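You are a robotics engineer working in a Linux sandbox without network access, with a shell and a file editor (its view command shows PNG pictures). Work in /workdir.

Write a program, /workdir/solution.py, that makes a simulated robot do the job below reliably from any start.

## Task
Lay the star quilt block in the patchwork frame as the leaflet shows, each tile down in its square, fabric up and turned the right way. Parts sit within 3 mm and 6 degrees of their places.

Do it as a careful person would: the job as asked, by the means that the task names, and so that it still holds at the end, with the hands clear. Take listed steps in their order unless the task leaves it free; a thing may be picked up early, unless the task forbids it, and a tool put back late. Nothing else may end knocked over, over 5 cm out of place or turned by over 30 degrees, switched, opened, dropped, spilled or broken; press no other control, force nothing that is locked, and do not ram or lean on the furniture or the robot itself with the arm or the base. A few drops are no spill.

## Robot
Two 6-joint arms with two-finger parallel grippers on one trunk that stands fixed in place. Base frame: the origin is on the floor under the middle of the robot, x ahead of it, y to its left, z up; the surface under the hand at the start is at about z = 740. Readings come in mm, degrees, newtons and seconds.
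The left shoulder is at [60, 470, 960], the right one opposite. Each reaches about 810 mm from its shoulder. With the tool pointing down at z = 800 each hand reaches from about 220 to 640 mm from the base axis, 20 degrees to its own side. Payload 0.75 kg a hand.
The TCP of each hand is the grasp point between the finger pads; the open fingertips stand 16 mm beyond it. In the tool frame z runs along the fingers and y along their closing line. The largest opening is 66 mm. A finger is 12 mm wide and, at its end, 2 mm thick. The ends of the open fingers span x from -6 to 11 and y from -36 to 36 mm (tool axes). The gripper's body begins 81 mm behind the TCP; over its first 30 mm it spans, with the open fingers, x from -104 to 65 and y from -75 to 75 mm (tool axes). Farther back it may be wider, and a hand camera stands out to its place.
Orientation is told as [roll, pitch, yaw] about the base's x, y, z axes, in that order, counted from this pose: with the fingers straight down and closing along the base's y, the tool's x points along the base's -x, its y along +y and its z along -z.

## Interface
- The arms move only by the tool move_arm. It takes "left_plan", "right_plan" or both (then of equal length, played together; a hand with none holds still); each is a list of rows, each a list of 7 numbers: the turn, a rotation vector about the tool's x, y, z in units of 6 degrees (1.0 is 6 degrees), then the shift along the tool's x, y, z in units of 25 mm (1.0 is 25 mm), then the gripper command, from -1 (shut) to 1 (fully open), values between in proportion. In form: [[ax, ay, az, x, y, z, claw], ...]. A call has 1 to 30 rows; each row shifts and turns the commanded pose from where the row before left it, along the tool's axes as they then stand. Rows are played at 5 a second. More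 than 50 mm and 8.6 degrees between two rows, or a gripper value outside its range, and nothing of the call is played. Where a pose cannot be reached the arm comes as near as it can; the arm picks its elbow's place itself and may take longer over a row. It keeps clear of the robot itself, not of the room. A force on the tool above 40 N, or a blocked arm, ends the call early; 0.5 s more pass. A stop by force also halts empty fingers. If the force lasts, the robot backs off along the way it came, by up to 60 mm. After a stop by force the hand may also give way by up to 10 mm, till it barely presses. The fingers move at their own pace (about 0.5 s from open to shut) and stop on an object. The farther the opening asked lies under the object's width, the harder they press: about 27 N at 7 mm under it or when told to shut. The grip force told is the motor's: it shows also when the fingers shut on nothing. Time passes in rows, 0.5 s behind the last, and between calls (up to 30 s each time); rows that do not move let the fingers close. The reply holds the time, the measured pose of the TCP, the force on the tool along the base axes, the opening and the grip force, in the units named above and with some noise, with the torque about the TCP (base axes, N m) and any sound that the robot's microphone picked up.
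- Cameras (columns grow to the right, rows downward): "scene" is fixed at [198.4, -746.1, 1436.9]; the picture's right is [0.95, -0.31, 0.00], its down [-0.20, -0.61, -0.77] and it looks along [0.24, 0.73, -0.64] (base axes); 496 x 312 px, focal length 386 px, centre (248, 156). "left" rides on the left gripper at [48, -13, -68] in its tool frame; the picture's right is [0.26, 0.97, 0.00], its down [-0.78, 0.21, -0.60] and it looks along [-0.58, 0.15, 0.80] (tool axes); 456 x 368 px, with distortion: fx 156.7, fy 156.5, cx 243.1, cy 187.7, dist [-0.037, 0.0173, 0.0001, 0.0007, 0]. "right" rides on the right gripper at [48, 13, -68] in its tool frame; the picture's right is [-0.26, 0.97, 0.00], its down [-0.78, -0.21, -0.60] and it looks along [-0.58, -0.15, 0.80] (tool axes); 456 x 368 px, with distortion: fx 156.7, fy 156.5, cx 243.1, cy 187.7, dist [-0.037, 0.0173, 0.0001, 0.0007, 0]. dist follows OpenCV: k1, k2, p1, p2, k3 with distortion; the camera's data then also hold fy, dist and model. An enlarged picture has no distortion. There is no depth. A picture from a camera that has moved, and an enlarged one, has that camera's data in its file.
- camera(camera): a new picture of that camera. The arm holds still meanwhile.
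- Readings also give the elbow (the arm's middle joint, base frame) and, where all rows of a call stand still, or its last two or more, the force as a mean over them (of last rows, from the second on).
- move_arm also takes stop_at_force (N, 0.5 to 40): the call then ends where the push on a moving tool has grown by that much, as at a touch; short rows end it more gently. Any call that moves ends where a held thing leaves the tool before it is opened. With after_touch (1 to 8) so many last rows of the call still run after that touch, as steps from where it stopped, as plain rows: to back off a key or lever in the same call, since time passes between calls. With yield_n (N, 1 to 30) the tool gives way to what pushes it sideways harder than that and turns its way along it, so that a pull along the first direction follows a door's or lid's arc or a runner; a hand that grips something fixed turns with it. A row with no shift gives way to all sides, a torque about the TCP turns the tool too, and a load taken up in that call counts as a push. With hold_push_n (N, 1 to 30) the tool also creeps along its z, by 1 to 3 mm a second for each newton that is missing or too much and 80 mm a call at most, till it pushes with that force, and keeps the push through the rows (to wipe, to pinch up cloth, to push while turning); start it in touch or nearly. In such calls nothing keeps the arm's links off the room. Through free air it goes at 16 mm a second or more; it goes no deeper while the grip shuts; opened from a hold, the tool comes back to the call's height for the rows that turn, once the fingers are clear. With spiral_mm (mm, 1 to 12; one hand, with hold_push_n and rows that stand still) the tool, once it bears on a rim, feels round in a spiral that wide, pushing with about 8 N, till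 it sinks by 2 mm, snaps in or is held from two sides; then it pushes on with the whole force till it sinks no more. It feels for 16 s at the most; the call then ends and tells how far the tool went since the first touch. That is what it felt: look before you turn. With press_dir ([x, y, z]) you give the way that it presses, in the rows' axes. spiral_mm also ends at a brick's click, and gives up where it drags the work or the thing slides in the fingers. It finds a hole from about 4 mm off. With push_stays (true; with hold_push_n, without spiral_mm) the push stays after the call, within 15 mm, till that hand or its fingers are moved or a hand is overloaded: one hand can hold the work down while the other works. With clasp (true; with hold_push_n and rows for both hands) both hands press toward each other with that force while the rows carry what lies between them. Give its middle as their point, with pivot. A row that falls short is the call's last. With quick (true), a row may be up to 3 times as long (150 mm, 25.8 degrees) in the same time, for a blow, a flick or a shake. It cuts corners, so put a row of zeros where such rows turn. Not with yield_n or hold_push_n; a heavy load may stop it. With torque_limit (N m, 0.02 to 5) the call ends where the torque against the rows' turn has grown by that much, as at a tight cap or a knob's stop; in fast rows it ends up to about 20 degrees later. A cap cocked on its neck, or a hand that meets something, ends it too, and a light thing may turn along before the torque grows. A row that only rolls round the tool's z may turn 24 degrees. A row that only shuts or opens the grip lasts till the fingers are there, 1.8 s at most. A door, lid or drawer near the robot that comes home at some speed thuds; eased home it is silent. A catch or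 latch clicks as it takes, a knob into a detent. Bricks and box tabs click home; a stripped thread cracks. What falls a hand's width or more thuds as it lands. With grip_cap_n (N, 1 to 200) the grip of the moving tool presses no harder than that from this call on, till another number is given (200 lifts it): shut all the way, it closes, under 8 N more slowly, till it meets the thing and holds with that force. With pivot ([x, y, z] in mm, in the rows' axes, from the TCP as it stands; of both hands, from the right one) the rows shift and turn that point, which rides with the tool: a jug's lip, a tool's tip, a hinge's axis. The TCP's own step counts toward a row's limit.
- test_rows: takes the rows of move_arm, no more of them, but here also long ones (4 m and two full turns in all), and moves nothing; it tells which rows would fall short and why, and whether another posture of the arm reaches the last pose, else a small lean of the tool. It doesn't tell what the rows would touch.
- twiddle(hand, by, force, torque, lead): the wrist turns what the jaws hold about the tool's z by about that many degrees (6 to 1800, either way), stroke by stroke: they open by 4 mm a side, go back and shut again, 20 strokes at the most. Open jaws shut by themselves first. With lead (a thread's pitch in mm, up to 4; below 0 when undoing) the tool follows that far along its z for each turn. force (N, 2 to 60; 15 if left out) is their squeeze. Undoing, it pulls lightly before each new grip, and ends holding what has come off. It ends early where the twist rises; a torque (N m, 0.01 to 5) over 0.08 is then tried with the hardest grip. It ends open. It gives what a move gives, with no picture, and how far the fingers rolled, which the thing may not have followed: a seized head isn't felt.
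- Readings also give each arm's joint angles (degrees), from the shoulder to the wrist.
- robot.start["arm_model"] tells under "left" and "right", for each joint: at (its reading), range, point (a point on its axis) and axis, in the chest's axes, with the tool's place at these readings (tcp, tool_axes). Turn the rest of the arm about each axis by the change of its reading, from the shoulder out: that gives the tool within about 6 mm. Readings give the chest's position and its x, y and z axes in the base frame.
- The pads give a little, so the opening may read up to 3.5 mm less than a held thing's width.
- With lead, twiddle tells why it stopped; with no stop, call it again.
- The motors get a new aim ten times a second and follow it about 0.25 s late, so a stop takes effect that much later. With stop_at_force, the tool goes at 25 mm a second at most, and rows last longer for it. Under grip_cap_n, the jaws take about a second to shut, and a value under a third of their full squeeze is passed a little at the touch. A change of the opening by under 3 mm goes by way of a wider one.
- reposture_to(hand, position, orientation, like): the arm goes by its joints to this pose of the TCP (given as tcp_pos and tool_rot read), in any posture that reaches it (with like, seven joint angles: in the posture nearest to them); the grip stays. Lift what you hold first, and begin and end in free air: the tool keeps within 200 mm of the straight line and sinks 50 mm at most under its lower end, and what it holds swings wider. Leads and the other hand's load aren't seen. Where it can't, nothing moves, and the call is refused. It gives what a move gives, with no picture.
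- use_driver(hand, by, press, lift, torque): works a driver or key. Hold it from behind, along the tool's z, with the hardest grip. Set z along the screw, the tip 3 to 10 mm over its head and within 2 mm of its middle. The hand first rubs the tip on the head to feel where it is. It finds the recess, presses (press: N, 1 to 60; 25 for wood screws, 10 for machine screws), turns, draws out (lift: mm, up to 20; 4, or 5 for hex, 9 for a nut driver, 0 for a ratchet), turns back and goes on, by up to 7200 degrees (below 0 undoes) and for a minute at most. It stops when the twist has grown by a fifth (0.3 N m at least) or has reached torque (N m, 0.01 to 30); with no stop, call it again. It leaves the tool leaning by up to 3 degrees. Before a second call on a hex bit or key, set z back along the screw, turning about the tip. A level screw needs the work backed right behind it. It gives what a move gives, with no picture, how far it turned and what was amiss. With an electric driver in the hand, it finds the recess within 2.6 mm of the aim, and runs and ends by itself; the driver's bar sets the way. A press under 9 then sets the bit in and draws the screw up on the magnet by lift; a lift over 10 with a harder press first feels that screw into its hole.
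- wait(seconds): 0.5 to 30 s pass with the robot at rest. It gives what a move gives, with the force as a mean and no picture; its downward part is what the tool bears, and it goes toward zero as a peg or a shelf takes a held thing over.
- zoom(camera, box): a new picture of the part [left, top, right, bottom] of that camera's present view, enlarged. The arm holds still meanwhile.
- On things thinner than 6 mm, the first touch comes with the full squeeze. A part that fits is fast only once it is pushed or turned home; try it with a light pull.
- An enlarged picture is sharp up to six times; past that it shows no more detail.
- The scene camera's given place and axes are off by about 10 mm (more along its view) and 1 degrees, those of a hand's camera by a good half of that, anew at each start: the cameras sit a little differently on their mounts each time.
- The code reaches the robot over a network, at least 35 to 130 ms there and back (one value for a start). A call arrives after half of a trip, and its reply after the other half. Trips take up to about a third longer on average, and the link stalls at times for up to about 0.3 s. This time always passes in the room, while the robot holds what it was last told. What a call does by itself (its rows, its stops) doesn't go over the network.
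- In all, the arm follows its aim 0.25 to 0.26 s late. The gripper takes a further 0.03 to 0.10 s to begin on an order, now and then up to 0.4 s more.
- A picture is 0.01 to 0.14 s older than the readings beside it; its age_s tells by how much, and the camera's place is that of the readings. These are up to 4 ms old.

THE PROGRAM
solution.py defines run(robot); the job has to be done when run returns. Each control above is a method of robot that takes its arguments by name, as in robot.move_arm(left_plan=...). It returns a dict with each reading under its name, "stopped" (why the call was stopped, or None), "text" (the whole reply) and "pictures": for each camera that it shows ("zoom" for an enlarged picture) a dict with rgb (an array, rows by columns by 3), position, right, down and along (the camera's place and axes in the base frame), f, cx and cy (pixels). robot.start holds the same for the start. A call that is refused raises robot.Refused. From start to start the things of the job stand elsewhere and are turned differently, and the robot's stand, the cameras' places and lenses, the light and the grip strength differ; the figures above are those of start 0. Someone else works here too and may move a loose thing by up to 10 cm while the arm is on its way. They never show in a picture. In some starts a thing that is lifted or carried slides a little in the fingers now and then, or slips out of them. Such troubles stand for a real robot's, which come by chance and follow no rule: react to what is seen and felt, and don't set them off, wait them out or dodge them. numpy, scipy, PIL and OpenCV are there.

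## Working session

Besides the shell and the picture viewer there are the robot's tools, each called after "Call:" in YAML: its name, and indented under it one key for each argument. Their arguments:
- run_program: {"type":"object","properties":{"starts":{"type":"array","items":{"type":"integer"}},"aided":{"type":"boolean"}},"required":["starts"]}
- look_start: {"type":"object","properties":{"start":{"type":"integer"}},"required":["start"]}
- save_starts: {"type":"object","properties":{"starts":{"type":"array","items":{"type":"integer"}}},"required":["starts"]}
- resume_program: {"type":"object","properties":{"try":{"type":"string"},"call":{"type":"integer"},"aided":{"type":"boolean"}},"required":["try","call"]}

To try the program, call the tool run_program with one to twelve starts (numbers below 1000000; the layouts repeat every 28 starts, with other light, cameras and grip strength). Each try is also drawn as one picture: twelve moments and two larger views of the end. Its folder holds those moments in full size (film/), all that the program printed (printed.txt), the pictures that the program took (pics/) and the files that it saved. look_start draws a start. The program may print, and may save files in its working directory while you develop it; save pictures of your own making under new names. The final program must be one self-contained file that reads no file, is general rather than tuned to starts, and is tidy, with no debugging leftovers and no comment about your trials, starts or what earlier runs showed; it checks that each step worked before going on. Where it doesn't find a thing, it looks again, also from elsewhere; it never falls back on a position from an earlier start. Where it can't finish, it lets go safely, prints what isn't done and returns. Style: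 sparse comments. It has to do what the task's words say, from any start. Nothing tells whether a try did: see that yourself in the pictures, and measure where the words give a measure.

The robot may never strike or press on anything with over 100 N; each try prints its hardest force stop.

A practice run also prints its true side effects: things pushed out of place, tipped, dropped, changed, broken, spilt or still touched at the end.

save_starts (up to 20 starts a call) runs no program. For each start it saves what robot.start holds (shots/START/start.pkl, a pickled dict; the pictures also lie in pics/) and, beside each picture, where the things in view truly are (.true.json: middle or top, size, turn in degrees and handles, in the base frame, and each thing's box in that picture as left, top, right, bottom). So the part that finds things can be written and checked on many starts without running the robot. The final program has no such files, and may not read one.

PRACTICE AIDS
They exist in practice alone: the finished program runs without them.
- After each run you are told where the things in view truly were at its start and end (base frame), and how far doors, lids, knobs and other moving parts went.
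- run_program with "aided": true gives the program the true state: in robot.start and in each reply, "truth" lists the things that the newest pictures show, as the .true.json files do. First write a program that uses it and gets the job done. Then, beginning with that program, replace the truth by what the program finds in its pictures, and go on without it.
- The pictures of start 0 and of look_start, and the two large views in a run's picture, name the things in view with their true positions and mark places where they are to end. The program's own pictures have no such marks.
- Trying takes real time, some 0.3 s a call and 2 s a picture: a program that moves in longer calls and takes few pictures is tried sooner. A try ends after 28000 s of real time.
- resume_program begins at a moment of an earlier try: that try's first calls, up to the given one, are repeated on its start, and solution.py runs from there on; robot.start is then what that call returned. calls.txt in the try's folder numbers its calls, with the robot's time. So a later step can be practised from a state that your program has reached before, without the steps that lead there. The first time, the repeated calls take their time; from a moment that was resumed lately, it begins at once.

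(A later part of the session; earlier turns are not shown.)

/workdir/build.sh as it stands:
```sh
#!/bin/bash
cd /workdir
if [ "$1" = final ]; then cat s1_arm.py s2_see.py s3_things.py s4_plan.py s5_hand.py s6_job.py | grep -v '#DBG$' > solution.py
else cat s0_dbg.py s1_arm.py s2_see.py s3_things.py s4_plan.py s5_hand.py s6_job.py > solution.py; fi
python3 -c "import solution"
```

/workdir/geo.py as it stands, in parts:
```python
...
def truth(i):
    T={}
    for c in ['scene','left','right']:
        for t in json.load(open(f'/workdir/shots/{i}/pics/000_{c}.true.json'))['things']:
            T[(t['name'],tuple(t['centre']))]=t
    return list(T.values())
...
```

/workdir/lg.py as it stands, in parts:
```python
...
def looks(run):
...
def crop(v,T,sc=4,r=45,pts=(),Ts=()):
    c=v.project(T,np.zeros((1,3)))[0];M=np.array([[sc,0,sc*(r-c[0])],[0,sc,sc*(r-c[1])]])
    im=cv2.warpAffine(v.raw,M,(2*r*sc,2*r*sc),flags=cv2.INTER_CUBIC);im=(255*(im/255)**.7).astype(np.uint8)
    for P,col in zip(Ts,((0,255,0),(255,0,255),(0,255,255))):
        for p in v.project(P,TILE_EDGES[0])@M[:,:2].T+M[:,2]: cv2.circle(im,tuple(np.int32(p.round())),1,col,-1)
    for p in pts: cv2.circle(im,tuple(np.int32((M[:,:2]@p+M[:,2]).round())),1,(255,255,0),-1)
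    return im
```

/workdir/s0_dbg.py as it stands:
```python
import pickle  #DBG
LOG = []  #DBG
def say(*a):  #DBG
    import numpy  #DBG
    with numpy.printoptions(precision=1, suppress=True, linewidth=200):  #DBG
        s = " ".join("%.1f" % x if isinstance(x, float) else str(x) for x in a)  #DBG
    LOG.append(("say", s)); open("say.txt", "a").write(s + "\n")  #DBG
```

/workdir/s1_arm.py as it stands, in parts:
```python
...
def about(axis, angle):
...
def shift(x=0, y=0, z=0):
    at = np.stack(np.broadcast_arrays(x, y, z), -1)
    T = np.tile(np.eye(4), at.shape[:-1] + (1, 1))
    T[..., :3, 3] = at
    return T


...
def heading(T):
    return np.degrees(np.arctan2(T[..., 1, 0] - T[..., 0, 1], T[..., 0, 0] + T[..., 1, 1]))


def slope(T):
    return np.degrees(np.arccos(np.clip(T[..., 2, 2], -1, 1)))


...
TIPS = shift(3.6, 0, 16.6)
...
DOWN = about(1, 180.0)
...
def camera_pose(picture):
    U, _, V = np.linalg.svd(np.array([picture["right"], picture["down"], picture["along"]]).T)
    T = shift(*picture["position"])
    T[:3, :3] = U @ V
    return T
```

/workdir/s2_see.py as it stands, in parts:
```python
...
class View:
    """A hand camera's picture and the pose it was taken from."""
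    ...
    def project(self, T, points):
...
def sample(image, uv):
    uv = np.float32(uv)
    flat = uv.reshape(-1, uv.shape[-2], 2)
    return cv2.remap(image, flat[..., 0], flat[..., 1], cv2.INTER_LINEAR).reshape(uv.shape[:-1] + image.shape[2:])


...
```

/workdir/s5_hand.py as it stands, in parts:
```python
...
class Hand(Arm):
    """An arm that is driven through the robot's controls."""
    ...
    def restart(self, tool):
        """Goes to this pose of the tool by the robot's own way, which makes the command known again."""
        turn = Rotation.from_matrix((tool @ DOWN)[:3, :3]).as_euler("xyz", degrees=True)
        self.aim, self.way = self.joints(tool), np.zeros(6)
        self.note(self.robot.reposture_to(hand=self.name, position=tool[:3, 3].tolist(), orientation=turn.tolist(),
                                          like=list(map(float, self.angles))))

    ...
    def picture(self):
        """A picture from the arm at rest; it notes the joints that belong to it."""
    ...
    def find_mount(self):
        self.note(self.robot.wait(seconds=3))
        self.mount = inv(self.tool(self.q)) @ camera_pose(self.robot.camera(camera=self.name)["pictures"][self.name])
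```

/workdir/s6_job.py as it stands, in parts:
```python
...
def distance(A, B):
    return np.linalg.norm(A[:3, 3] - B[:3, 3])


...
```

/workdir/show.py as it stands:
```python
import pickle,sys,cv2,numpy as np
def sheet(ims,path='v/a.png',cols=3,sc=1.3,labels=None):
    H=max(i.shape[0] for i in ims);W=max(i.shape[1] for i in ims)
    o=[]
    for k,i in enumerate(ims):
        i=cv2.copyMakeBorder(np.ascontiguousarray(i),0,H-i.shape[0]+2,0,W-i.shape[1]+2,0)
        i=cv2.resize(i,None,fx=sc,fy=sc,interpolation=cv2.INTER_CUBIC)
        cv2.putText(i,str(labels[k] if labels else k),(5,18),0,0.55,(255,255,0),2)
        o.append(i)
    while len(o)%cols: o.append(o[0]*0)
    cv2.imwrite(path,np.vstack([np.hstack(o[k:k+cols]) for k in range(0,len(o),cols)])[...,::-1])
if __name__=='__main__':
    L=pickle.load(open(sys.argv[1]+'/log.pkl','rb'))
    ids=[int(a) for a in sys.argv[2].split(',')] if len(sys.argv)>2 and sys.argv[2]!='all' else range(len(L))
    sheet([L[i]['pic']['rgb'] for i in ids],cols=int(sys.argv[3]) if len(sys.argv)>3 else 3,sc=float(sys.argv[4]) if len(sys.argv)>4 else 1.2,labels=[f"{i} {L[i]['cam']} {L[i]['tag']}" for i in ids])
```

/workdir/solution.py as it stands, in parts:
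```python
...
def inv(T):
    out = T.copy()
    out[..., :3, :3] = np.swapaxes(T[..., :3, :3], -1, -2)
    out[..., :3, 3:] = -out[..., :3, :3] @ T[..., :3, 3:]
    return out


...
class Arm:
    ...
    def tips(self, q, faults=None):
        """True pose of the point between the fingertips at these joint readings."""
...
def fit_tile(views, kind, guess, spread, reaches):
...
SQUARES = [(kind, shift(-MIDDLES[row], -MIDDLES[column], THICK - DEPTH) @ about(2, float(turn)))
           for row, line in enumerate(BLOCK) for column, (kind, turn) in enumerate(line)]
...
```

```bash
cd /workdir; cp solution.py v/sol_016.py; grep -v '^new\|  lay [0-9]' runs/016_start0/say.txt | cut -c1-130; echo; grep -v '^new' runs/016_start1/say.txt | cut -c1-130 | tail -n 62
```

```text
frame [493.4 -30.2] 24 22 0.7 1.4
tiles [4 8 4]
pick right 0 [ 615.8 -221.5] 180.0 9.0 0.0 [ 0.1 -0.4  0.3 -0.   0.7  1.4] w 47.2 True
  seat 6 [ 0.6  2.3 -0.4  0.6 -0.5 -0.8] 0.62 0.70 [1.2 0.9] 2
pick left 0 [537.3 160.5] 0.0 36.0 0.0 [-0.1 -0.1 -0.3 -1.3  0.4 -0.4] w 46.9 True
  seat 5 [ 0.2  0.1  0.2  0.3 -0.4 -1.2] 0.74 0.71 [0.8 0.5] 2
pick left 0 [456.6 161.3] 0.0 9.0 0.0 [ 0.1  0.3 -0.   0.4 -0.4  1. ] w 46.9 True
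  seat 9 [-0.5  0.5  0.3  0.1 -0.3 -1.1] 0.72 0.71 [1.  0.6] 2
pick right 0 [ 535.6 -221.4] 90.0 0.0 0.0 [ 0.1 -0.   0.   1.1 -0.9  1.4] w 47.2 True
  seat 10 [ 0.4 -0.8  0.  -0.2 -0.4 -0.6] 0.71 0.70 [0.9 1. ] 2
pick left 1 [620.4 284.7] 90.0 36.0 10.0 [-0.   0.  -0.  -0.1 -1.1 -0.6] w 46.6 True
  seat 1 [-1.7 -0.6  0.5 -0.2  0.4 -0.2] 0.81 0.76 [0.4 0.6] 2
pick right 1 [ 680.7 -313.8] 0.0 27.0 0.0 [-4.6 -0.6  9.  -0.7  0.1  0.1] w 49.5 True
  seat 2 [ 1.  -0.  -0.1 -0.5 -0.3 -1.3] 0.87 0.73 [1.  0.8] 2
pick left 1 [537.4 242.9] 90.0 0.0 0.0 [ 0.1 -0.2  0.3 -0.1  0.8  0.2] w 46.7 True
  seat 8 [-0.1  0.   0.2 -0.5 -0.4 -1.4] 0.69 0.72 [0.7 0.6] 2
pick left 1 [331.6 165.4] 270.0 9.0 0.0 [-0.1  0.3 -0.3  0.1 -0.7  0.1] w 47.0 True
  seat 4 [ 0.5 -0.8 -0.1 -0.3  0.3 -1.3] 0.76 0.71 [0.6 0.9] 2
pick right 1 [ 367.1 -209.4] 90.0 0.0 0.0 [-0.1 -0.1  0.  -1.  -0.   0.5] w 46.9 True
  seat 7 [ 1.4 -0.9 -0.2  0.1 -0.2 -0.7] 0.81 0.74 [0.8 1.1] 2
pick right 1 [ 455.2 -220.8] 270.0 0.0 0.0 [-0.2 -0.2  0.2 -0.8  1.4 -1.1] w 47.0 True
  seat 11 [-0.8 -0.2 -0.3  0.4  0.1 -1.3] 0.74 0.74 [0.7 1.1] 2
pick left 1 [376.5 244.1] 0.0 0.0 0.0 [ 0.3 -0.2 -0.3  0.4 -1.7 -0.2] w 46.9 True
  seat 13 [ 1.4 -0.6  0.6 -0.  -0.7 -1.1] 0.70 0.68 [0.8 0.6] 2
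pick right 1 [ 516.8 -384.6] 180.0 0.0 0.0 [-0.1  0.1 -0.1 -0.2  0.4 -1.5] w 46.9 True
  seat 14 [ 0.7 -0.3 -0.2 -0.2 -0.  -0.6] 0.79 0.70 [1.  0.7] 2
pick left 2 [617.1 160.3] 180.0 27.0 0.0 [-0.   0.2 -0.3  1.1  0.1 -0.3] w 46.9 True
frame not seen 15 0.9
frame not seen 17 0.9
  seat 0 [-0.6 -0.7  0.3 -0.1  0.2 -0.9] 0.92 0.84 [0.8 0.4] 2
pick left 2 [457.6 243. ] 0.0 0.0 0.0 [ 0.1  0.2  0.1 -0.2  0.9  1.1] w 47.2 True
frame not seen 18 0.6
  seat 12 [-0.2 -0.3  0.3  0.  -0.5 -1.3] 0.80 0.76 [1.  0.7] 2
pick right 2 [ 535.5 -304. ] 270.0 0.0 0.0 [ 0.4 -0.2  0.1 -0.7 -0.6 -1.2] w 47.1 True
frame not seen 9 0.7
frame not seen 6 0.9
frame not seen 15 0.8
frame not seen 11 0.4
  seat 15 [ 0.4  0.1 -0.   0.6  1.3 -0.8] 0.88 0.77 [0.8 1.5] 2
pick right 2 [ 348.3 -330.6] 270.0 18.0 0.0 [ 0.6 -0.  -0.   1.6 -0.7  0.2] w 47.1 True
frame not seen 19 0.8
frame not seen 19 0.9
  seat 3 [-1.1  2.6  0.5  0.3  0.4 -1.9] 0.80 0.86 [1.4 1. ] 2

  NOT SEATED
pick right 0 [500.5 -12.9] 270.0 18.0 0.0 [-0.4 -0.  -0.3  0.7  0.7 -2.1] w 46.9 True
  lay 0 tip 0 [  2.3  -0.5  -0.1   0.3   1.8 -17.7]
  lay 1 tip 0 [-0.2  0.3  0.  -0.5 -0.6  1.3]
  seat 10 [ 1.  -2.5 -0.  -0.7  0.3 -0.7] 0.79 0.72 [0.9 1. ] 2
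pick right 0 [ 578.  -171.2] 90.0 36.0 0.0 [ 0.2  0.   0.1 -0.8 -0.4  0.9] w 47.2 True
  lay 0 tip 0 [  1.7  -0.1  -0.1  -0.5   1.8 -13.4]
  lay 1 tip 0 [ 0.4 -0.1  0.1  0.3 -1.3 -0.7]
  lay 2 tip 0 [ 0.  -0.3  0.1  1.1 -0.7  2.6]
  seat 9 [ 0.8 -1.3  0.6 -0.   0.1 -0.6] 0.70 0.70 [0.5 0.9] 2
pick left 0 [493.2 230.7] 0.0 36.0 0.0 [-0.4  0.4 -0.1  1.6  1.4 -0.4] w 47.2 True
  lay 0 tip 0 [ -3.   -0.6  -0.   -0.4  -1.  -14.6]
  lay 1 tip 0 [-0.7  0.7 -0.9 -2.1  0.6 -1.8]
  lay 2 tip 0 [ 0.5 -0.7 -0.2 -1.4 -0.2 -0.7]
  lay 3 tip 0 [ 0.2 -0.5 -0.1 -1.9 -0.   0.5]
  lay 4 tip 0 [ 0.6 -1.2 -0.2 -1.2 -0.1  0.1]
  seat 5 [ 0.3 -0.1  0.1 -0.1 -0.2 -0.9] 0.79 0.72 [1.  0.5] 2
pick right 1 [ 687.6 -263.3] 0.0 36.0 10.0 [-5.4  0.2  7.9  1.1 -1.2  1. ] w 49.3 True
  lay 0 tip 20 [  0.2  -1.2   1.4  -2.5  -0.7 -15.7]
  lay 1 tip 16 [-2.1  0.2  3.4 -0.1  1.3 -3.1]
  lay 2 tip 16 [-0.4  0.4  0.2 -0.9 -0.4 -0.9]
  seat 2 [ 3.5  3.  -2.  -0.  -0.1  0.1] 0.59 0.77 [0.9 0.8] 2
  NOT SEATED
pick left 1 [393.6 225.5] 90.0 36.0 0.0 [-0.  -0.   0.2  0.6  0.9  0. ] w 47.0 True
  lay 0 tip 8 [  4.1  -1.7   0.1  -2.9   0.1 -19.4]
  lay 1 tip 8 [-2.5  3.6 -1.3 -1.6 -1.8 -1.7]
  lay 2 tip 4 [ 3.5 -1.2  0.4 -1.1 -2.7  1.8]
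  lay 3 tip 8 [-1.7  3.9 -1.1 -1.7  0.2  0. ]
  lay 4 tip 4 [ 4.2 -0.9  0.9 -1.4 -1.7  1.1]
  lay 5 tip 8 [-5.4  2.3 -0.9 -2.1 -0.9  0.8]
  lay 6 tip 4 [ 4.1 -1.2 -0.  -1.4 -1.2 -3. ]
  seat 1 [ 0.6 -2.   0.4  0.3 -0.5 -0.7] 0.73 0.77 [0.7 0.9] 2
pick left 1 [656.5 293.4] 180.0 18.0 0.0 [ 0.4 -0.   0.1 -0.6 -0.6 -0.6] w 47.0 True
  lay 0 tip 0 [  1.    2.1   0.4  -1.5  -1.6 -19.8]
  lay 1 tip 0 [-6.6 -0.8  0.1 -2.3  0.6 -2.4]
  lay 2 tip 0 [ 7.2  0.2 -1.4 -0.2 -0.   1.4]
  seat 4 [ 2.3 -0.2  0.1  0.1  0.2 -1.2] 0.86 0.74 [1.1 0.8] 2
pick left 1 [574.6 306. ] 0.0 0.0 0.0 [-0.4 -0.2 -0.3 -0.9  1.3 -0.9] w 46.9 True
  lay 0 tip 0 [  0.8  -0.3   0.   -1.6   1.6 -20.4]
  lay 1 tip 0 [ 1.1 -0.1 -0.4 -1.4 -1.   2. ]
  lay 2 tip 0 [ 0.8  0.1  0.  -1.4 -0.8  1.9]
  lay 3 tip 0 [-0.4  1.1  0.  -1.3 -1.4  0.6]
  seat 8 [-1.5  2.1  0.3  0.2  0.2 -1.8] 0.70 0.74 [1.2 1. ] 2
pick right 1 [ 448.4 -337.7] 0.0 0.0 0.0 [-0.5  0.1  0.5  0.2  1.3  1.7] w 47.0 True
  lay 0 tip 0 [ -0.2  -2.7   0.6   1.2   1.2 -12.3]
  lay 1 tip 0 [-0.3  1.4  0.  -0.5 -0.4  3.5]
  lay 2 tip 0 [ 0.   0.9 -0.3 -0.9 -0.9 -0.1]
  seat 11 [ 0.4 -0.3 -0.3  0.3 -0.3 -1.4] 0.79 0.74 [0.8 0.8] 2
pick right 1 [ 498.8 -179.2] 180.0 18.0 0.0 [-0.  -0.1  0.2 -0.2  0.3  1.8] w 46.8 True
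  lay 0 tip 0 [  0.1   1.4  -0.5   0.2   0.  -16. ]
  lay 1 tip 0 [-0.7  0.1  0.6 -0.3 -2.1 -2.6]
  lay 2 tip 0 [-0.5 -0.4 -0.  -1.2 -1.1 -2.1]
  seat 7 [-1.4 -1.1 -0.1 -0.5 -0.3 -0.7] 0.81 0.76 [1.  0.7] 2
pick left 1 [371.7 307.8] 0.0 0.0 0.0 [ 0.2  0.  -0.2  0.6 -1.3 -0.9] w 47.0 True
  lay 0 tip 0 [ -0.5   0.9   0.   -0.7   1.6 -23.1]
  lay 1 tip 0 [-0.2  0.4 -0.3  0.3 -0.4  0.4]
  seat 13 [ 1.8 -0.3  0.5 -0.1  0.1 -0.9] 0.73 0.73 [1.  0.7] 2
pick right 1 [ 395.3 -185.3] 270.0 0.0 0.0 [ 0.  -0.1 -0.1 -0.7  0.3  1.3] w 46.8 True
  lay 0 tip 0 [  2.4  -0.1  -1.1   2.4  -2.5 -17.6]
  lay 1 tip 0 [ 1.1 -0.6 -0.1 -0.2 -0.5  2.2]
  seat 14 [ 0.2 -1.1 -0.3  0.1 -0.2 -1.2] 0.80 0.76 [0.7 0.9] 2
NO MOVE 1 [0, 2, 3, 12, 15]
```

```bash
cd /workdir && cat > c6.py <<'E'
from lg import *
from show import sheet
import solution
run=sys.argv[1];V=looks(run);ims=[];lab=[]
for n,v in enumerate(V):
    s=[e[1] for e in v.after if e[0]=='say']
    if len(sys.argv)==2: print(n,v.tag,end='; ')
def edgepts(v,k,T,reach):
    got=[];old=solution.trace
    def tr(*a,**kw):
        r=old(*a,**kw);got.append(r[0][1]);return r
    solution.trace=tr;fit_tile([v],k,T,(1e-3,)*6,(reach,));solution.trace=old;return got[0]
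for a in sys.argv[2:]:
    n,k=map(int,a.split(':')[:2]);v=V[n]
    if v.tag.startswith('lay'):
        H=[e for e in v.after if e[0]=='hold'][-1];T0,T=v.arm.tips(v.q)@inv(H[1]),v.arm.tips(v.q)@inv(H[2]);v.free[:]=1
    else:
        F=[e for e in v.after if e[0]=='frame'][0][2];T0=T=F@SQUARES[int(a.split(':')[2])][1]
    ims.append(crop(v,T,sc=3,r=65,pts=edgepts(v,k,T0,3),Ts=(T,)));lab.append(a+v.tag)
if ims: sheet(ims,cols=3,sc=1,labels=lab)
E
python3 c6.py 016_start1
```

```text
0 pick; 1 lay0; 2 lay1; 3 lay2; 4 pick; 5 lay0; 6 lay1; 7 seat; 8 seat2; 9 pick; 10 lay0; 11 lay1; 12 lay2; 13 lay3; 14 seat; 15 seat2; 16 pick; 17 lay0; 18 lay1; 19 lay2; 20 lay3; 21 lay4; 22 lay5; 23 seat; 24 seat2; 25 pick; 26 lay0; 27 lay1; 28 seat; 29 seat2; 30 pick; 31 lay0; 32 lay1; 33 seat; 34 seat2; 35 pick; 36 lay0; 37 lay1; 38 lay2; 39 seat; 40 seat2; 41 pick; 42 lay0; 43 lay1; 44 lay2; 45 lay3; 46 lay4; 47 seat; 48 seat2; 49 pick; 50 lay0; 51 lay1; 52 lay2; 53 seat; 54 seat2; 55 pick; 56 lay0; 57 lay1; 58 lay2; 59 lay3; 60 lay4; 61 lay5; 62 lay6; 63 seat; 64 seat2; 65 pick; 66 lay0; 67 lay1; 68 lay2; 69 seat; 70 seat2; 71 pick; 72 lay0; 73 lay1; 74 lay2; 75 lay3; 76 seat; 77 seat2; 78 pick; 79 lay0; 80 lay1; 81 lay2; 82 seat; 83 seat2; 84 pick; 85 lay0; 86 lay1; 87 lay2; 88 seat; 89 seat2; 90 pick; 91 lay0; 92 lay1; 93 seat; 94 seat2; 95 pick; 96 lay0; 97 lay1; 98 seat; 99 seat2; 
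```

```bash
cd /workdir && python3 c6.py 016_start1 53:1:2 54:1:2 52:1 66:1 67:1 68:1 57:1 58:1 61:1; grep -v '^new' runs/016_start1/say.txt | cut -c1-130 | head -n 28; python3 lg.py 016_start1 0 4 look hold note say | cut -c1-140 | tail -n 22
```

```text
frame [533.8  19.8] 24 23 0.6 1.0
tiles [4 8 4]
pick right 0 [ 657.9 -170.8] 180.0 36.0 10.0 [-0.1 -0.2 -0.3 -1.7  0.3  0.2] w 46.9 True
  lay 0 tip 0 [  0.7   0.1   0.1  -3.    0.2 -19.9]
  lay 1 tip 4 [-2.  -2.5 -2.1  0.6  0.2 -0.4]
put back
pick right 0 [ 658. -171.] 180.0 36.0 10.0 [ 0.1 -0.1 -0.1 -0.8 -0.4  0.8] w 46.8 True
  lay 0 tip 0 [  0.5  -0.2   0.2  -1.6   1.5 -14.3]
  lay 1 tip 4 [-1.3 -2.5 -1.6  0.4  0.5  0.5]
  seat 6 [ 0.7  3.   1.   0.4 -0.2 -0.2] 0.69 0.75 [1.1 0.9] 2
  NOT SEATED
pick right 0 [565.  -11.2] 180.0 36.0 10.0 [ 0.1  0.3  0.1  0.2 -0.4  1.5] w 47.2 True
  lay 0 tip 0 [  3.1   7.    1.1  -1.6  -0.2 -15.6]
  lay 1 tip 0 [-0.9 -0.8  0.   1.2  1.3 -0.8]
  lay 2 tip 0 [-3.5 -5.5 -1.8 -2.9 -2.3  1.8]
  lay 3 tip 0 [-0.5 -0.5 -1.  -0.4  0.2  2.2]
  seat 6 [ 0.9  4.4  1.7  0.  -0.3  0.5] 0.68 0.77 [1. 1.] 2
  NOT SEATED
pick right 0 [564.9 -10.9] 180.0 36.0 10.0 [-0.  -0.   0.  -0.2  0.7  0.8] w 47.3 True
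  lay 0 tip 0 [  1.9   5.8   0.2  -3.2  -1.6 -13.2]
  lay 1 tip 0 [ 1.3  2.   0.6 -0.8 -2.7  0.7]
  lay 2 tip 0 [ 3.3  2.5  1.   0.4 -1.4 -1.5]
  lay 3 tip 0 [ 5.1  2.6  0.9  0.3 -1.9 -0.1]
  lay 4 tip 0 [-1.5  2.5  0.1 -0.1 -2.   0.5]
  lay 5 tip 0 [-2.5  1.2 -0.3 -0.3 -1.6 -0.1]
  seat 6 [-1.6  1.2 -0.2  0.1  0.2  0.1] 0.65 0.73 [1.2 1.3] 2
pick left 0 [576.4 211. ] 270.0 27.0 0.0 [-0.1  0.2 -0.1  0.3 -0.7  0. ] w 47.0 True
  lay 0 tip 0 [ -0.3  -5.   -0.3  -2.5  -1.2 -15.2]
put back
   note 170 [ 0.2 -2.4 -0.1 -0.1  0.2 -0.4] 46.9 [10.0, 11.3, -4.9] 20.6 
   note 172 [ 0.2 -2.4 -0.7 -0.1 -0.  -0.1] 46.9 [0.2, 0.7, -4.3] 20.7 
   note 174 [ 0.2 -2.6  0.3 -0.  -0.7 -0.3] 46.9 [11.2, 7.3, -4.5] 21.0 
   note 176 [ 0.2 -0.5 -0.4 -0.7 -0.6  0.5] 46.9 [-6.2, -4.2, 2.9] 20.7 
   note 178 [-0.1 -0.7 -0.4 -0.2 -0.3  0.1] 46.9 [-2.2, -0.3, 2.6] 21.4 
   note 179 [-0.1 -0.6 -0.5  0.1  0.2 -0.1] 46.9 [-3.9, -2.9, 1.9] 20.6 
   note 180 [-0.1 -0.6 -0.5 -0.3  0.2  0.1] 58.2 [-1.5, 0.3, 1.8] 0.0 
   note 182 [-0.  -2.2 -0.2 -0.4  0.4  0.3] 58.2 [9.0, 5.3, -4.3] 0.0 
   note 184 [-0.  -1.8 -0.6 -0.4 -0.2  0.5] 58.2 [-2.2, -2.0, -2.3] 0.1 
   note 186 [ 0.2 -0.4 -0.  -0.7 -0.2  0.8] 58.2 [0.8, 0.3, 2.8] 0.1 
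LOOK 4 pick right [  31.    54.6   62.4  -26.6   35.9 -126.6] 58.2
   note 189 [ 0.3 -0.4 -0.5 -0.3  0.3  0.2] 58.2 [-1.5, -1.4, 3.1] 0.2 
   note 190 [ 0.3 -1.4 -1.  -0.3 -0.   0.5] 58.2 [-2.9, -1.8, -0.5] 0.1 
   note 192 [ 0.2 -1.6 -0.7 -0.1 -0.  -0. ] 58.2 [-3.5, -1.8, -0.3] 0.1 
   note 193 [-0.1 -0.5 -0.8  0.2 -0.  -0.3] 58.2 [-6.9, -4.3, 3.0] 0.1 
   note 195 [-0.  -0.7 -0.7 -0.2  0.   0.1] 58.2 [-8.2, -3.2, 2.2] 0.0 
   note 196 [ 0.  -0.7 -0.6  0.3  0.1 -0.2] 46.8 [-7.5, -5.2, 2.4] 20.9 
pick right 0 [ 658. -171.] 180.0 36.0 10.0 [ 0.1 -0.1 -0.1 -0.8 -0.4  0.8] w 46.8 True
   note 198 [ 0.1 -2.6  0.4 -0.2 -0.3  0.2] 46.8 [9.0, 5.9, -6.1] 21.2 
   note 201 [-0.2 -0.5 -0.8  0.1 -0.   0.2] 46.8 [-7.9, -11.2, 1.1] 20.2 
   note 203 [ 0.  -0.8 -0.2 -0.7 -0.7  0.8] 46.8 [-8.1, -9.2, 2.5] 20.9 
```

View /workdir/v/a.png

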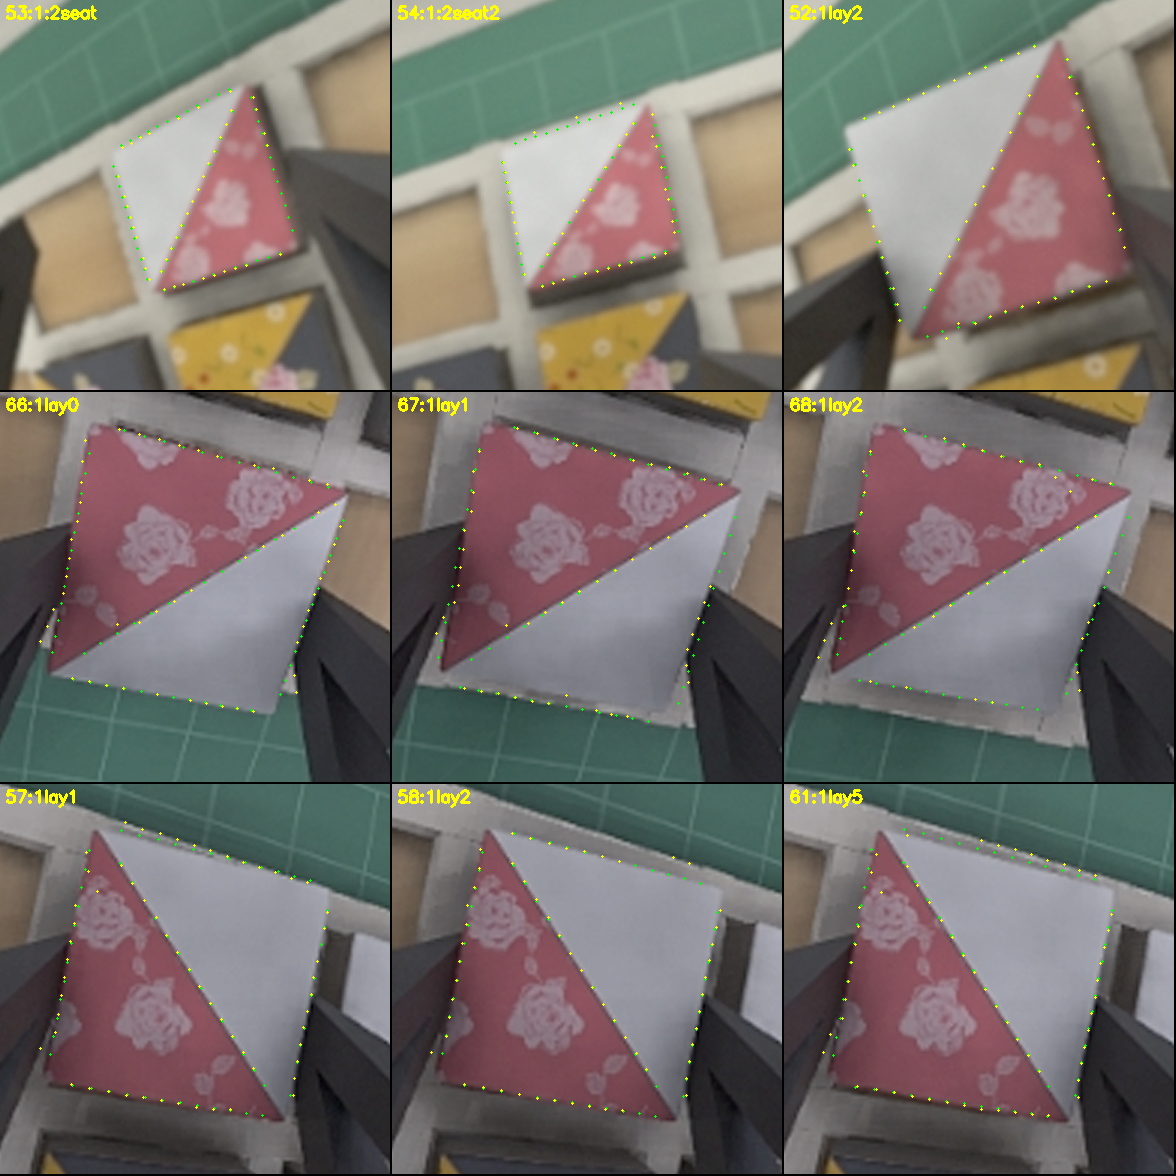

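```bash
cd /workdir && python3 c6.py 016_start1 7:0:6 8:0:6 14:0:6 15:0:6 1:0 2:0 3:0 11:0 12:0; python3 lg.py 016_start1 1 3 look hold frame | cut -c1-140;  python3 lg.py 016_start1 25 28 look hold frame say| cut -c1-140
```

```text
LOOK 1 lay0 right [  49.3   63.9   41.6  -27.8   55.2 -115.8] 46.9
   hold [ 0.9 -0.2  0.4 -0.4 -0.6 -0.1] 0.70 0.73 [1.4 1.  0.6 0.4 0.2 0.6]
   frame [-0.  -0.  -0.  -0.2 -0.1  0. ] 138 0.71 [0.1 0.1 0.1 0.1 0.1 0.1]
LOOK 2 lay1 right [  49.4   65.3   42.8  -28.3   52.4 -114.1] 46.9
   hold [-2.7  6.3  0.5 -1.2 -1.5  3.9] 0.58 0.79 [1.4 0.9 0.7 0.4 0.2 0.5]
   frame [-0.  -0.1 -0.   0.1 -0.1 -0.2] 135 0.70 [0.1 0.1 0.  0.1 0.1 0.1]
LOOK 3 lay2 right [  50.1   66.2   42.2  -32.    52.6 -109.6] 46.9
   hold [-2.1  2.3 -0.1 -0.7 -0.7  1.8] 0.58 0.81 [1.1 0.8 0.6 0.4 0.2 0.4]
   frame [-0.   0.   0.  -0.   0.1  0.2] 139 0.72 [0.  0.1 0.  0.1 0.1 0.1]
LOOK 25 pick left [-17.   51.   66.2 -31.   57.3 -92.5] 58.1
pick left 0 [576.4 211. ] 270.0 27.0 0.0 [-0.1  0.2 -0.1  0.3 -0.7  0. ] w 47.0 True
LOOK 26 lay0 left [-54.7  63.8  38.9  24.1  62.5 116.6] 47.0
   hold [-0.2  5.   0.3  1.4  0.4 -2.1] 0.68 0.74 [1.5 1.1 0.3 0.1 0.2 0.3]
   frame [ 0.   0.1  0.  -0.  -0.1 -0. ] 138 0.85 [0.1 0.1 0.  0.1 0.1 0.1]
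  lay 0 tip 0 [ -0.3  -5.   -0.3  -2.5  -1.2 -15.2]
LOOK 27 lay1 left [-56.1  62.9  46.   31.6  55.4 109.1] 47.0
   hold [-0.7  1.2 -0.5 -0.   0.1  0.2] 0.71 0.74 [1.5 1.  0.3 0.2 0.2 0.3]
   frame [ 0.   0.   0.  -0.1  0.2 -0.1] 123 0.88 [0.1 0.1 0.  0.1 0.1 0.1]
  lay 1 tip 0 [-1.  -1.1 -0.  -1.  -0.5  1.8]
LOOK 28 seat left [-56.1  58.8  45.8  30.1  59.7 112.2] 58.0
   frame [-0.  -0.  -0.   0.1 -0.1 -0.1] 185 0.79 [0.1 0.1 0.  0.1 0.1 0.1]
```

View /workdir/v/a.png

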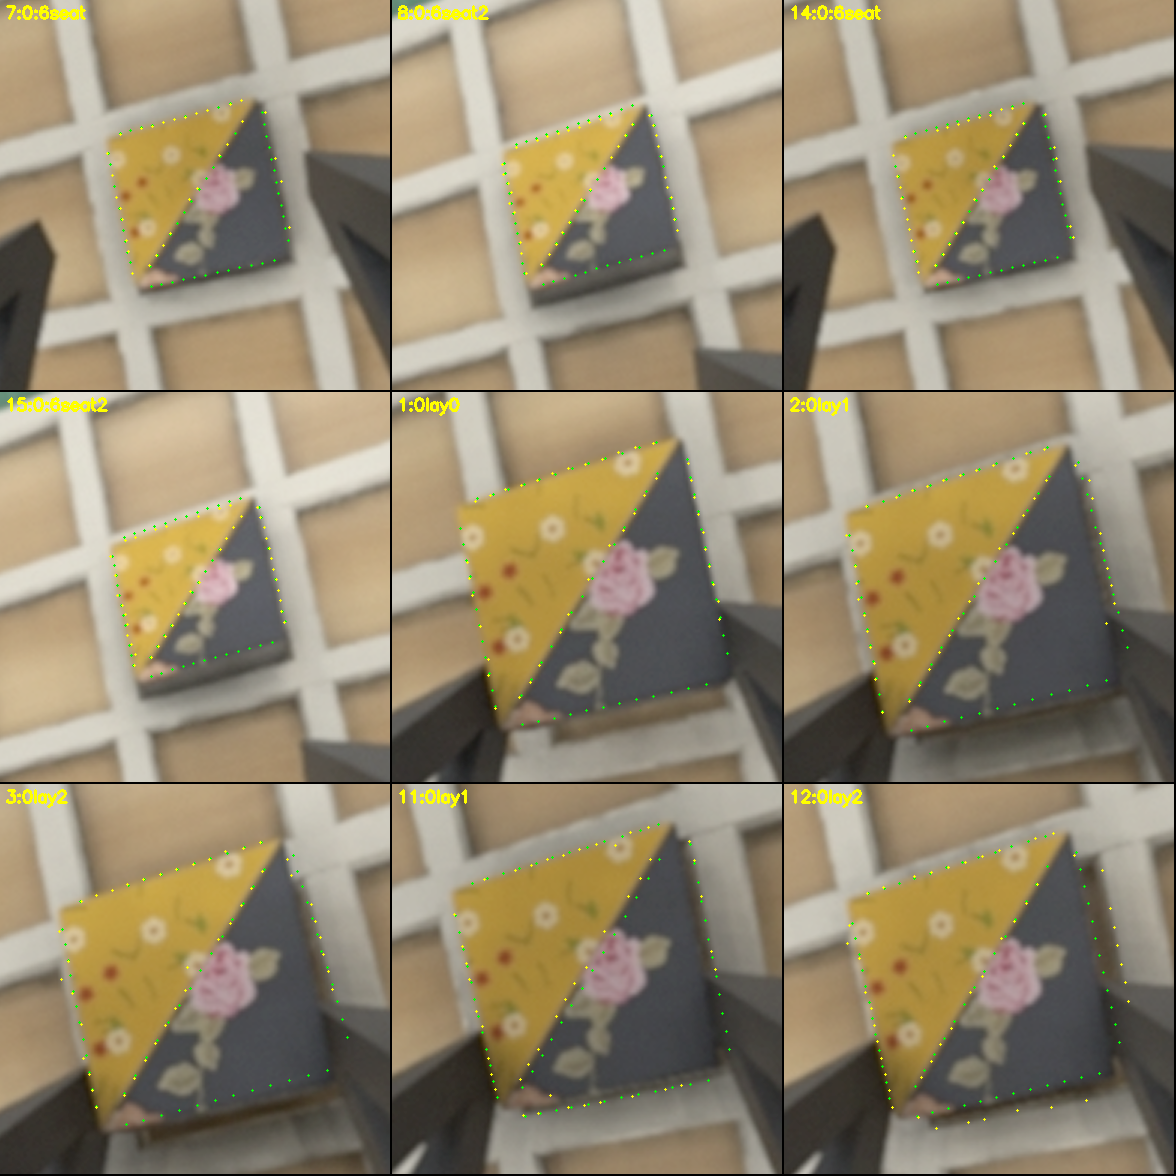

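```bash
cd /workdir && cat > c7.py <<'E'
from lg import *
from show import sheet
ims=[]
t=np.arange(-28,28.1,.4);P=np.stack(np.meshgrid(-t,-t,[0.],indexing='ij'),-1)[:,:,0]
for run in sys.argv[1:]:
  V=looks(run)
  for n,v in enumerate(V):
    if v.tag=='pick':
        tip=v.arm.tips(v.q);M=[e for e in v.after if e[0]=='measure'];e=min(M,key=lambda e:distance(e[3],tip))
        T=e[3];im=sample(v.raw,v.project(T,P));im=(255*(im/255)**.8).astype(np.uint8)
        for a in (10,130): im[a,::4]=im[::4,a]=(0,255,255)
        ims.append((e[1],im,'%.1f %.1f'%(slope(T),T[2,3])))
ims.sort(key=lambda x:x[0]);sheet([i[1] for i in ims],cols=8,sc=1.1,labels=[i[2] for i in ims])
E
python3 c7.py 016_start0 016_start1
```

```text
(no output)
```

View /workdir/v/a.png

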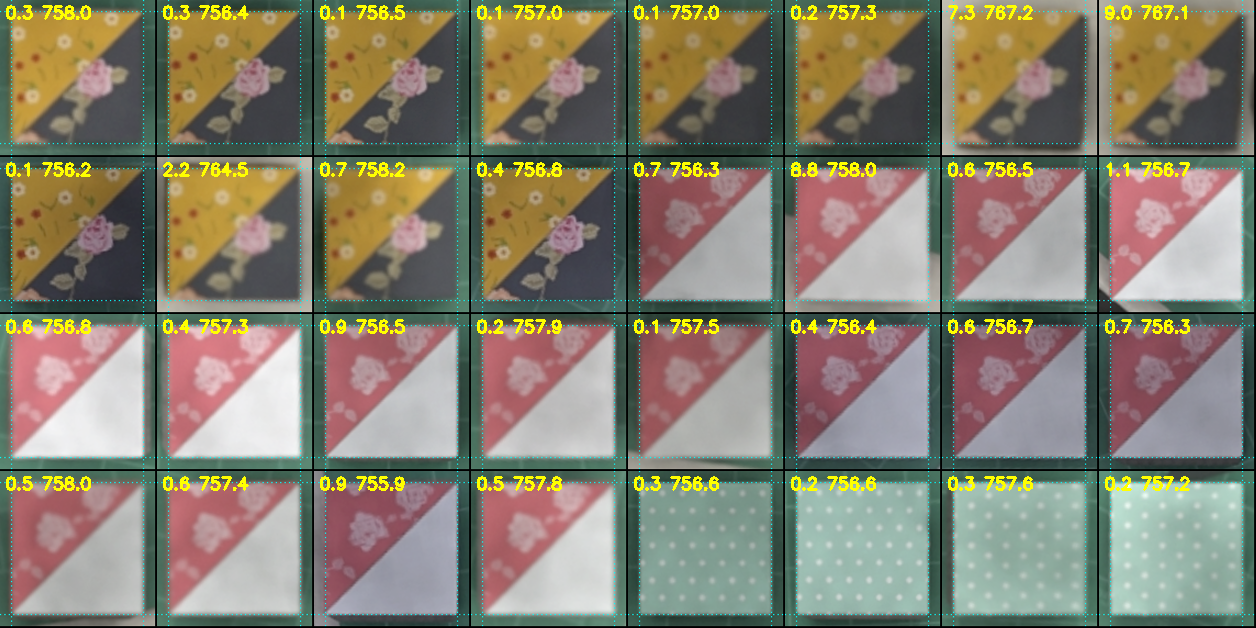

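```bash
cd /workdir && find runs pics -name '*zoom*.png' | head -20; python3 - <<'E'
import geo
for t in geo.truth(0)[:4]: print({k:v for k,v in t.items() if k!='box'})
E
cat runs/016_start0/printed.txt | head -5; ls runs/016_start0 runs/016_start0/film
```

```text
runs/008_start0/pics/008_zoom.png
runs/008_start0/pics/005_zoom.png
runs/008_start0/pics/023_zoom.png
runs/008_start0/pics/018_zoom.png
runs/008_start0/pics/029_zoom.png
runs/008_start0/pics/009_zoom.png
runs/008_start0/pics/027_zoom.png
runs/008_start0/pics/020_zoom.png
runs/008_start0/pics/016_zoom.png
runs/008_start0/pics/032_zoom.png
runs/008_start0/pics/006_zoom.png
runs/008_start0/pics/034_zoom.png
runs/003_start0/pics/004_zoom.png
runs/003_start0/pics/005_zoom.png
runs/003_start0/pics/001_zoom.png
runs/003_start0/pics/006_zoom.png
runs/003_start0/pics/003_zoom.png
runs/003_start0/pics/002_zoom.png
runs/006_start0/pics/004_zoom.png
runs/006_start0/pics/005_zoom.png
{'name': 'yellow and black patch tile', 'centre': [525.0, 160.0, 750.0], 'size': [48.0, 48.0, 15.0], 'yaw': -180.0, 'tilt': 0, 'foot_top_z': [743.0, 758.0]}
{'name': 'red and white patch tile', 'centre': [357.0, -209.0, 750.0], 'size': [48.0, 48.0, 15.0], 'yaw': -78.0, 'tilt': 0, 'foot_top_z': [743.0, 758.0]}
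{'name': 'red and white patch tile', 'centre': [507.0, -382.0, 750.0], 'size': [48.0, 48.0, 15.0], 'yaw': 89.0, 'tilt': 0, 'foot_top_z': [743.0, 758.0]}
{'name': 'green dotted patch tile', 'centre': [340.0, -327.0, 750.0], 'size': [48.0, 48.0, 15.0], 'yaw': 24.0, 'tilt': 0, 'foot_top_z': [743.0, 758.0]}
empty []
runs/016_start0:
calls.txt
film
film.png
log.pkl
pics
printed.txt
say.txt
solution.py

runs/016_start0/film:
00_0s.png
01_40s.png
02_68s.png
03_112s.png
04_163s.png
05_213s.png
06_295s.png
07_368s.png
08_518s.png
09_718s.png
10_799s.png
11_910s.png
```

```bash
cd /workdir && python3 - <<'E'
import cv2,glob
from show import sheet
F=sorted(glob.glob('runs/003_start0/pics/*zoom.png'));ims=[cv2.imread(f)[...,::-1] for f in F];print([i.shape for i in ims])
sheet([cv2.resize(i,(420,int(420*i.shape[0]/i.shape[1])),interpolation=cv2.INTER_AREA) for i in ims],cols=3,sc=1,labels=[f[-12:-9] for f in F])
E
```

```text
[(312, 496, 3), (312, 496, 3), (312, 496, 3), (312, 496, 3), (373, 456, 3), (373, 456, 3)]
```

View /workdir/v/a.png

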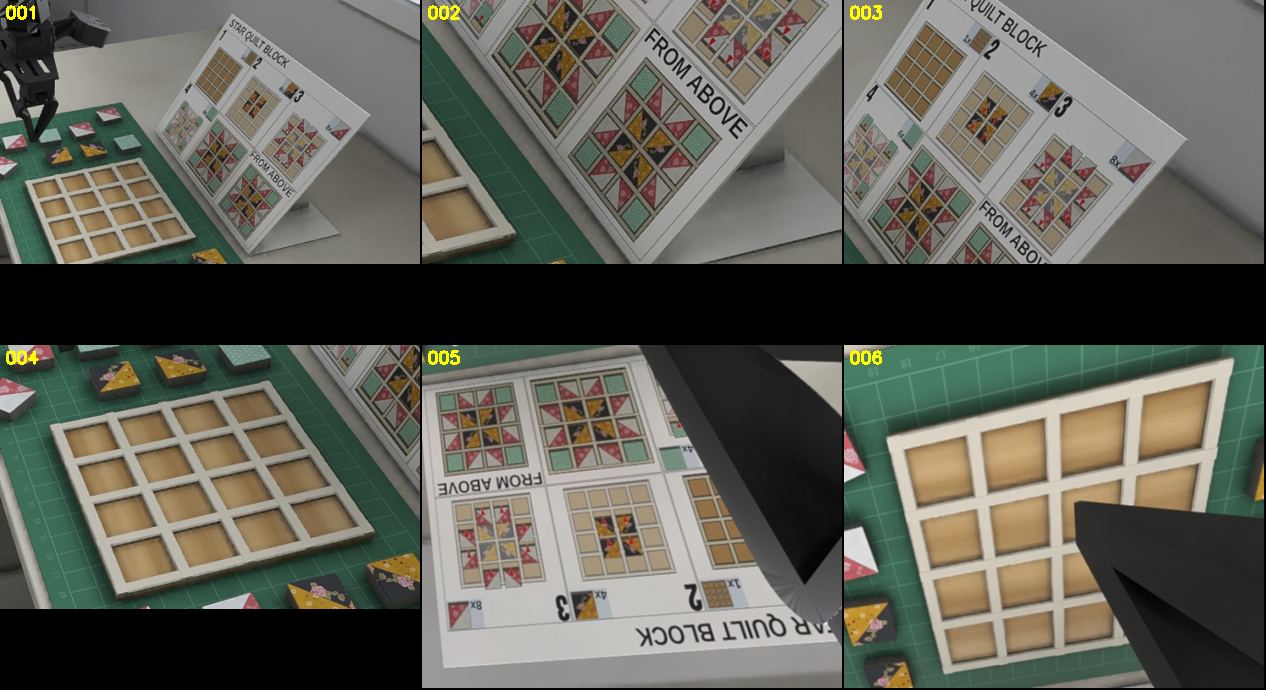

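```bash
cd /workdir && cat > e8.py <<'E'
def run(robot):
    h=Hand(robot,'right');h.restart(h.home@inv(TIPS))
    h.restart(shift(600,-190,850)@about(2,180)@about(1,50)@DOWN@inv(TIPS))
    h.find_mount();p=h.picture();v=View(p,camera_pose(p),1)
    for P in ((716,-165,830),(716,-20,830)):
        u,w=v.project(np.eye(4),np.array([P]))[0]
        for r in (90,45):
            try: robot.zoom(camera='right',box=[max(int(u-r),0),max(int(w-r*.8),0),min(int(u+r),456),min(int(w+r*.8),368)])
            except robot.Refused as e: print(e)
E
cat s0_dbg.py s1_arm.py s2_see.py s3_things.py s4_plan.py s5_hand.py e8.py > solution.py
```

```text
(no output)
```

Call:
run_program:
  starts: [0]

```text
start 0: the program ran to its end; ended at 8 s after 9 calls; force stops 0; side effects: none; picture: runs/017_start0/film.png
truly, at the start (base frame, mm): yellow and black patch tile middle [525.0, 160.0, 750.0], turned -180.0 degrees; red and white patch tile middle [357.0, -209.0, 750.0], turned -78.0 degrees; red and white patch tile middle [507.0, -382.0, 750.0], turned 89.0 degrees; green dotted patch tile middle [340.0, -327.0, 750.0], turned 24.0 degrees; yellow and black patch tile middle [445.0, 160.0, 750.0], turned -90.0 degrees; red and white patch tile middle [445.0, -220.0, 750.0], turned 93.0 degrees; red and white patch tile middle [525.0, 242.0, 750.0], turned -176.0 degrees; green dotted patch tile middle [445.0, 242.0, 750.0], turned 88.0 degrees; yellow and black patch tile middle [605.0, -220.0, 750.0], turned 0.0 degrees; red and white patch tile middle [365.0, 242.0, 750.0], turned 89.0 degrees; red and white patch tile middle [668.0, -311.0, 750.0], turned 14.0 degrees; green dotted patch tile middle [605.0, 160.0, 750.0], turned 92.0 degrees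; yellow and black patch tile middle [525.0, -220.0, 750.0], turned 177.0 degrees; red and white patch tile middle [607.0, 284.0, 750.0], turned -176.0 degrees; red and white patch tile middle [320.0, 164.0, 750.0], turned -141.0 degrees; green dotted patch tile middle [525.0, -302.0, 750.0], turned 3.0 degrees
truly, at the end (base frame, mm): yellow and black patch tile middle [525.0, 160.0, 750.0], turned -180.0 degrees; red and white patch tile middle [357.0, -209.0, 750.0], turned -78.0 degrees; red and white patch tile middle [507.0, -382.0, 750.0], turned 89.0 degrees; green dotted patch tile middle [340.0, -327.0, 750.0], turned 24.0 degrees; yellow and black patch tile middle [445.0, 160.0, 750.0], turned -90.0 degrees; red and white patch tile middle [445.0, -220.0, 750.0], turned 93.0 degrees; red and white patch tile middle [525.0, 242.0, 750.0], turned -176.0 degrees; green dotted patch tile middle [445.0, 242.0, 750.0], turned 88.0 degrees; yellow and black patch tile middle [605.0, -220.0, 750.0], turned 0.0 degrees; red and white patch tile middle [365.0, 242.0, 750.0], turned 89.0 degrees; red and white patch tile middle [668.0, -311.0, 750.0], turned 14.0 degrees; green dotted patch tile middle [605.0, 160.0, 750.0], turned 92.0 degrees; yellow and black patch tile middle [525.0, -220.0, 750.0], turned 177.0 degrees; red and white patch tile middle [607.0, 284.0, 750.0], turned -176.0 degrees; red and white patch tile middle [320.0, 164.0, 750.0], turned -141.0 degrees; green dotted patch tile middle [525.0, -302.0, 750.0], turned 3.0 degrees
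```

```bash
cd /workdir && ./build.sh; python3 - <<'E'
import cv2,glob
from show import sheet
F=sorted(glob.glob('runs/017_start0/pics/*zoom.png'))+sorted(glob.glob('runs/017_start0/pics/*right.png'))[-1:];ims=[cv2.imread(f)[...,::-1] for f in F];print([i.shape for i in ims])
sheet(ims,cols=3,sc=1,labels=[f[-12:-9] for f in F])
E
```

```text
[(373, 456, 3), (373, 456, 3), (373, 456, 3), (373, 456, 3), (368, 456, 3)]
```

View /workdir/v/a.png

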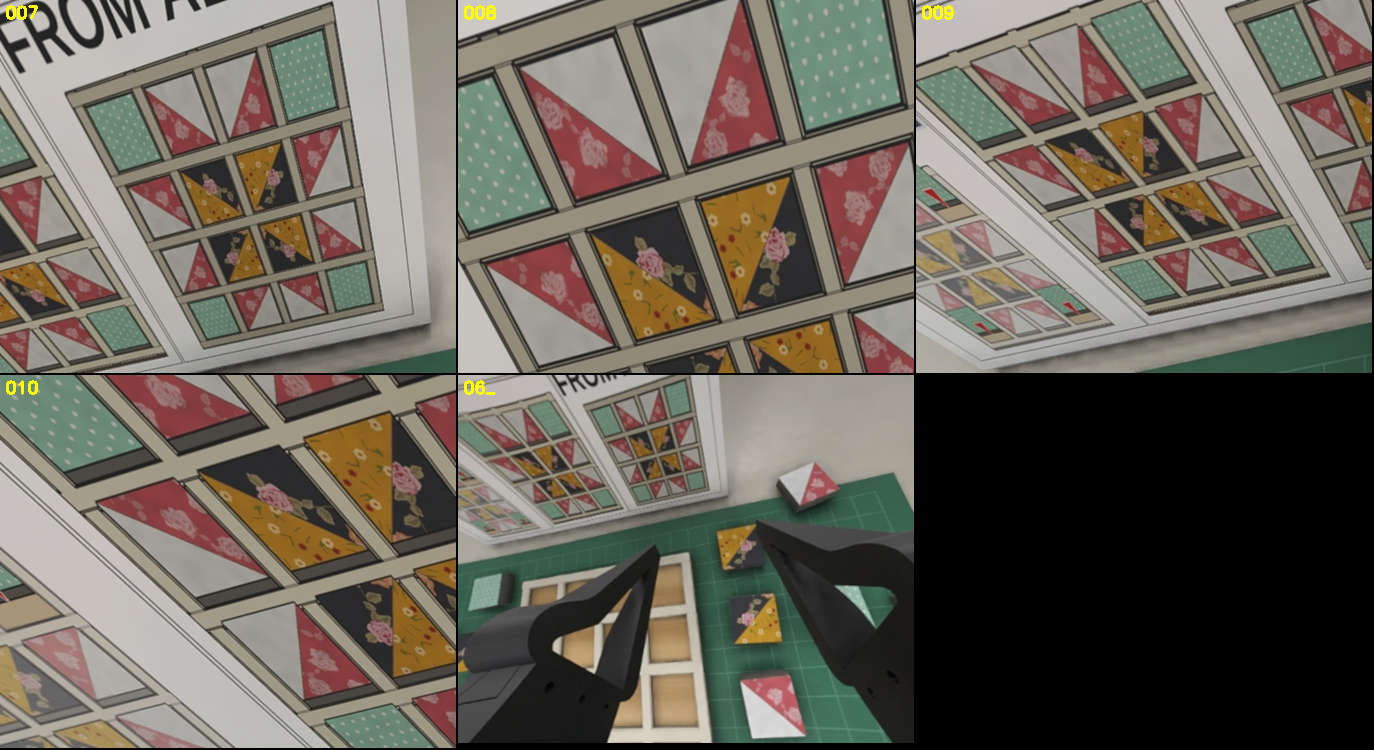

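```bash
cd /workdir && cat > c8.py <<'E'
from lg import *
from show import sheet
im=cv2.imread(sorted(__import__('glob').glob('runs/017_start0/pics/*zoom.png'))[0])[...,::-1]
M=cv2.getPerspectiveTransform(np.float32([(84,107),(324,29),(375,296),(199,343)]),np.float32([(20,20),(620,20),(620,620),(20,620)]))
a=cv2.warpPerspective(im,M,(640,640),flags=cv2.INTER_CUBIC);a=np.clip((a.astype(float)-40)*1.7,0,255).astype(np.uint8)
t=np.arange(-26,26,.1625);P=np.stack(np.meshgrid(-t,-t,[0.],indexing='ij'),-1)[:,:,0];ims=[]
for v in looks('016_start0'):
    if v.tag=='pick':
        tip=v.arm.tips(v.q);e=min([e for e in v.after if e[0]=='measure'],key=lambda e:distance(e[3],tip))
        if e[1]==2: print(e[3][:2,3],heading(e[3]));ims.append(np.clip((sample(v.raw,v.project(e[3],P)).astype(float)-60)*1.6,0,255).astype(np.uint8)[:320,:320])
sheet([a,np.vstack([np.hstack(ims[:2]),np.hstack(ims[2:])])],cols=2,sc=1)
E
python3 c8.py
```

```text
[617.43 160.42] 2.357968390251384
[456.54 243.48] -2.5075337340912798
[ 535.59 -303.69] 3.0582329695536696
[ 349.78 -328.12] 24.210728687737426
```

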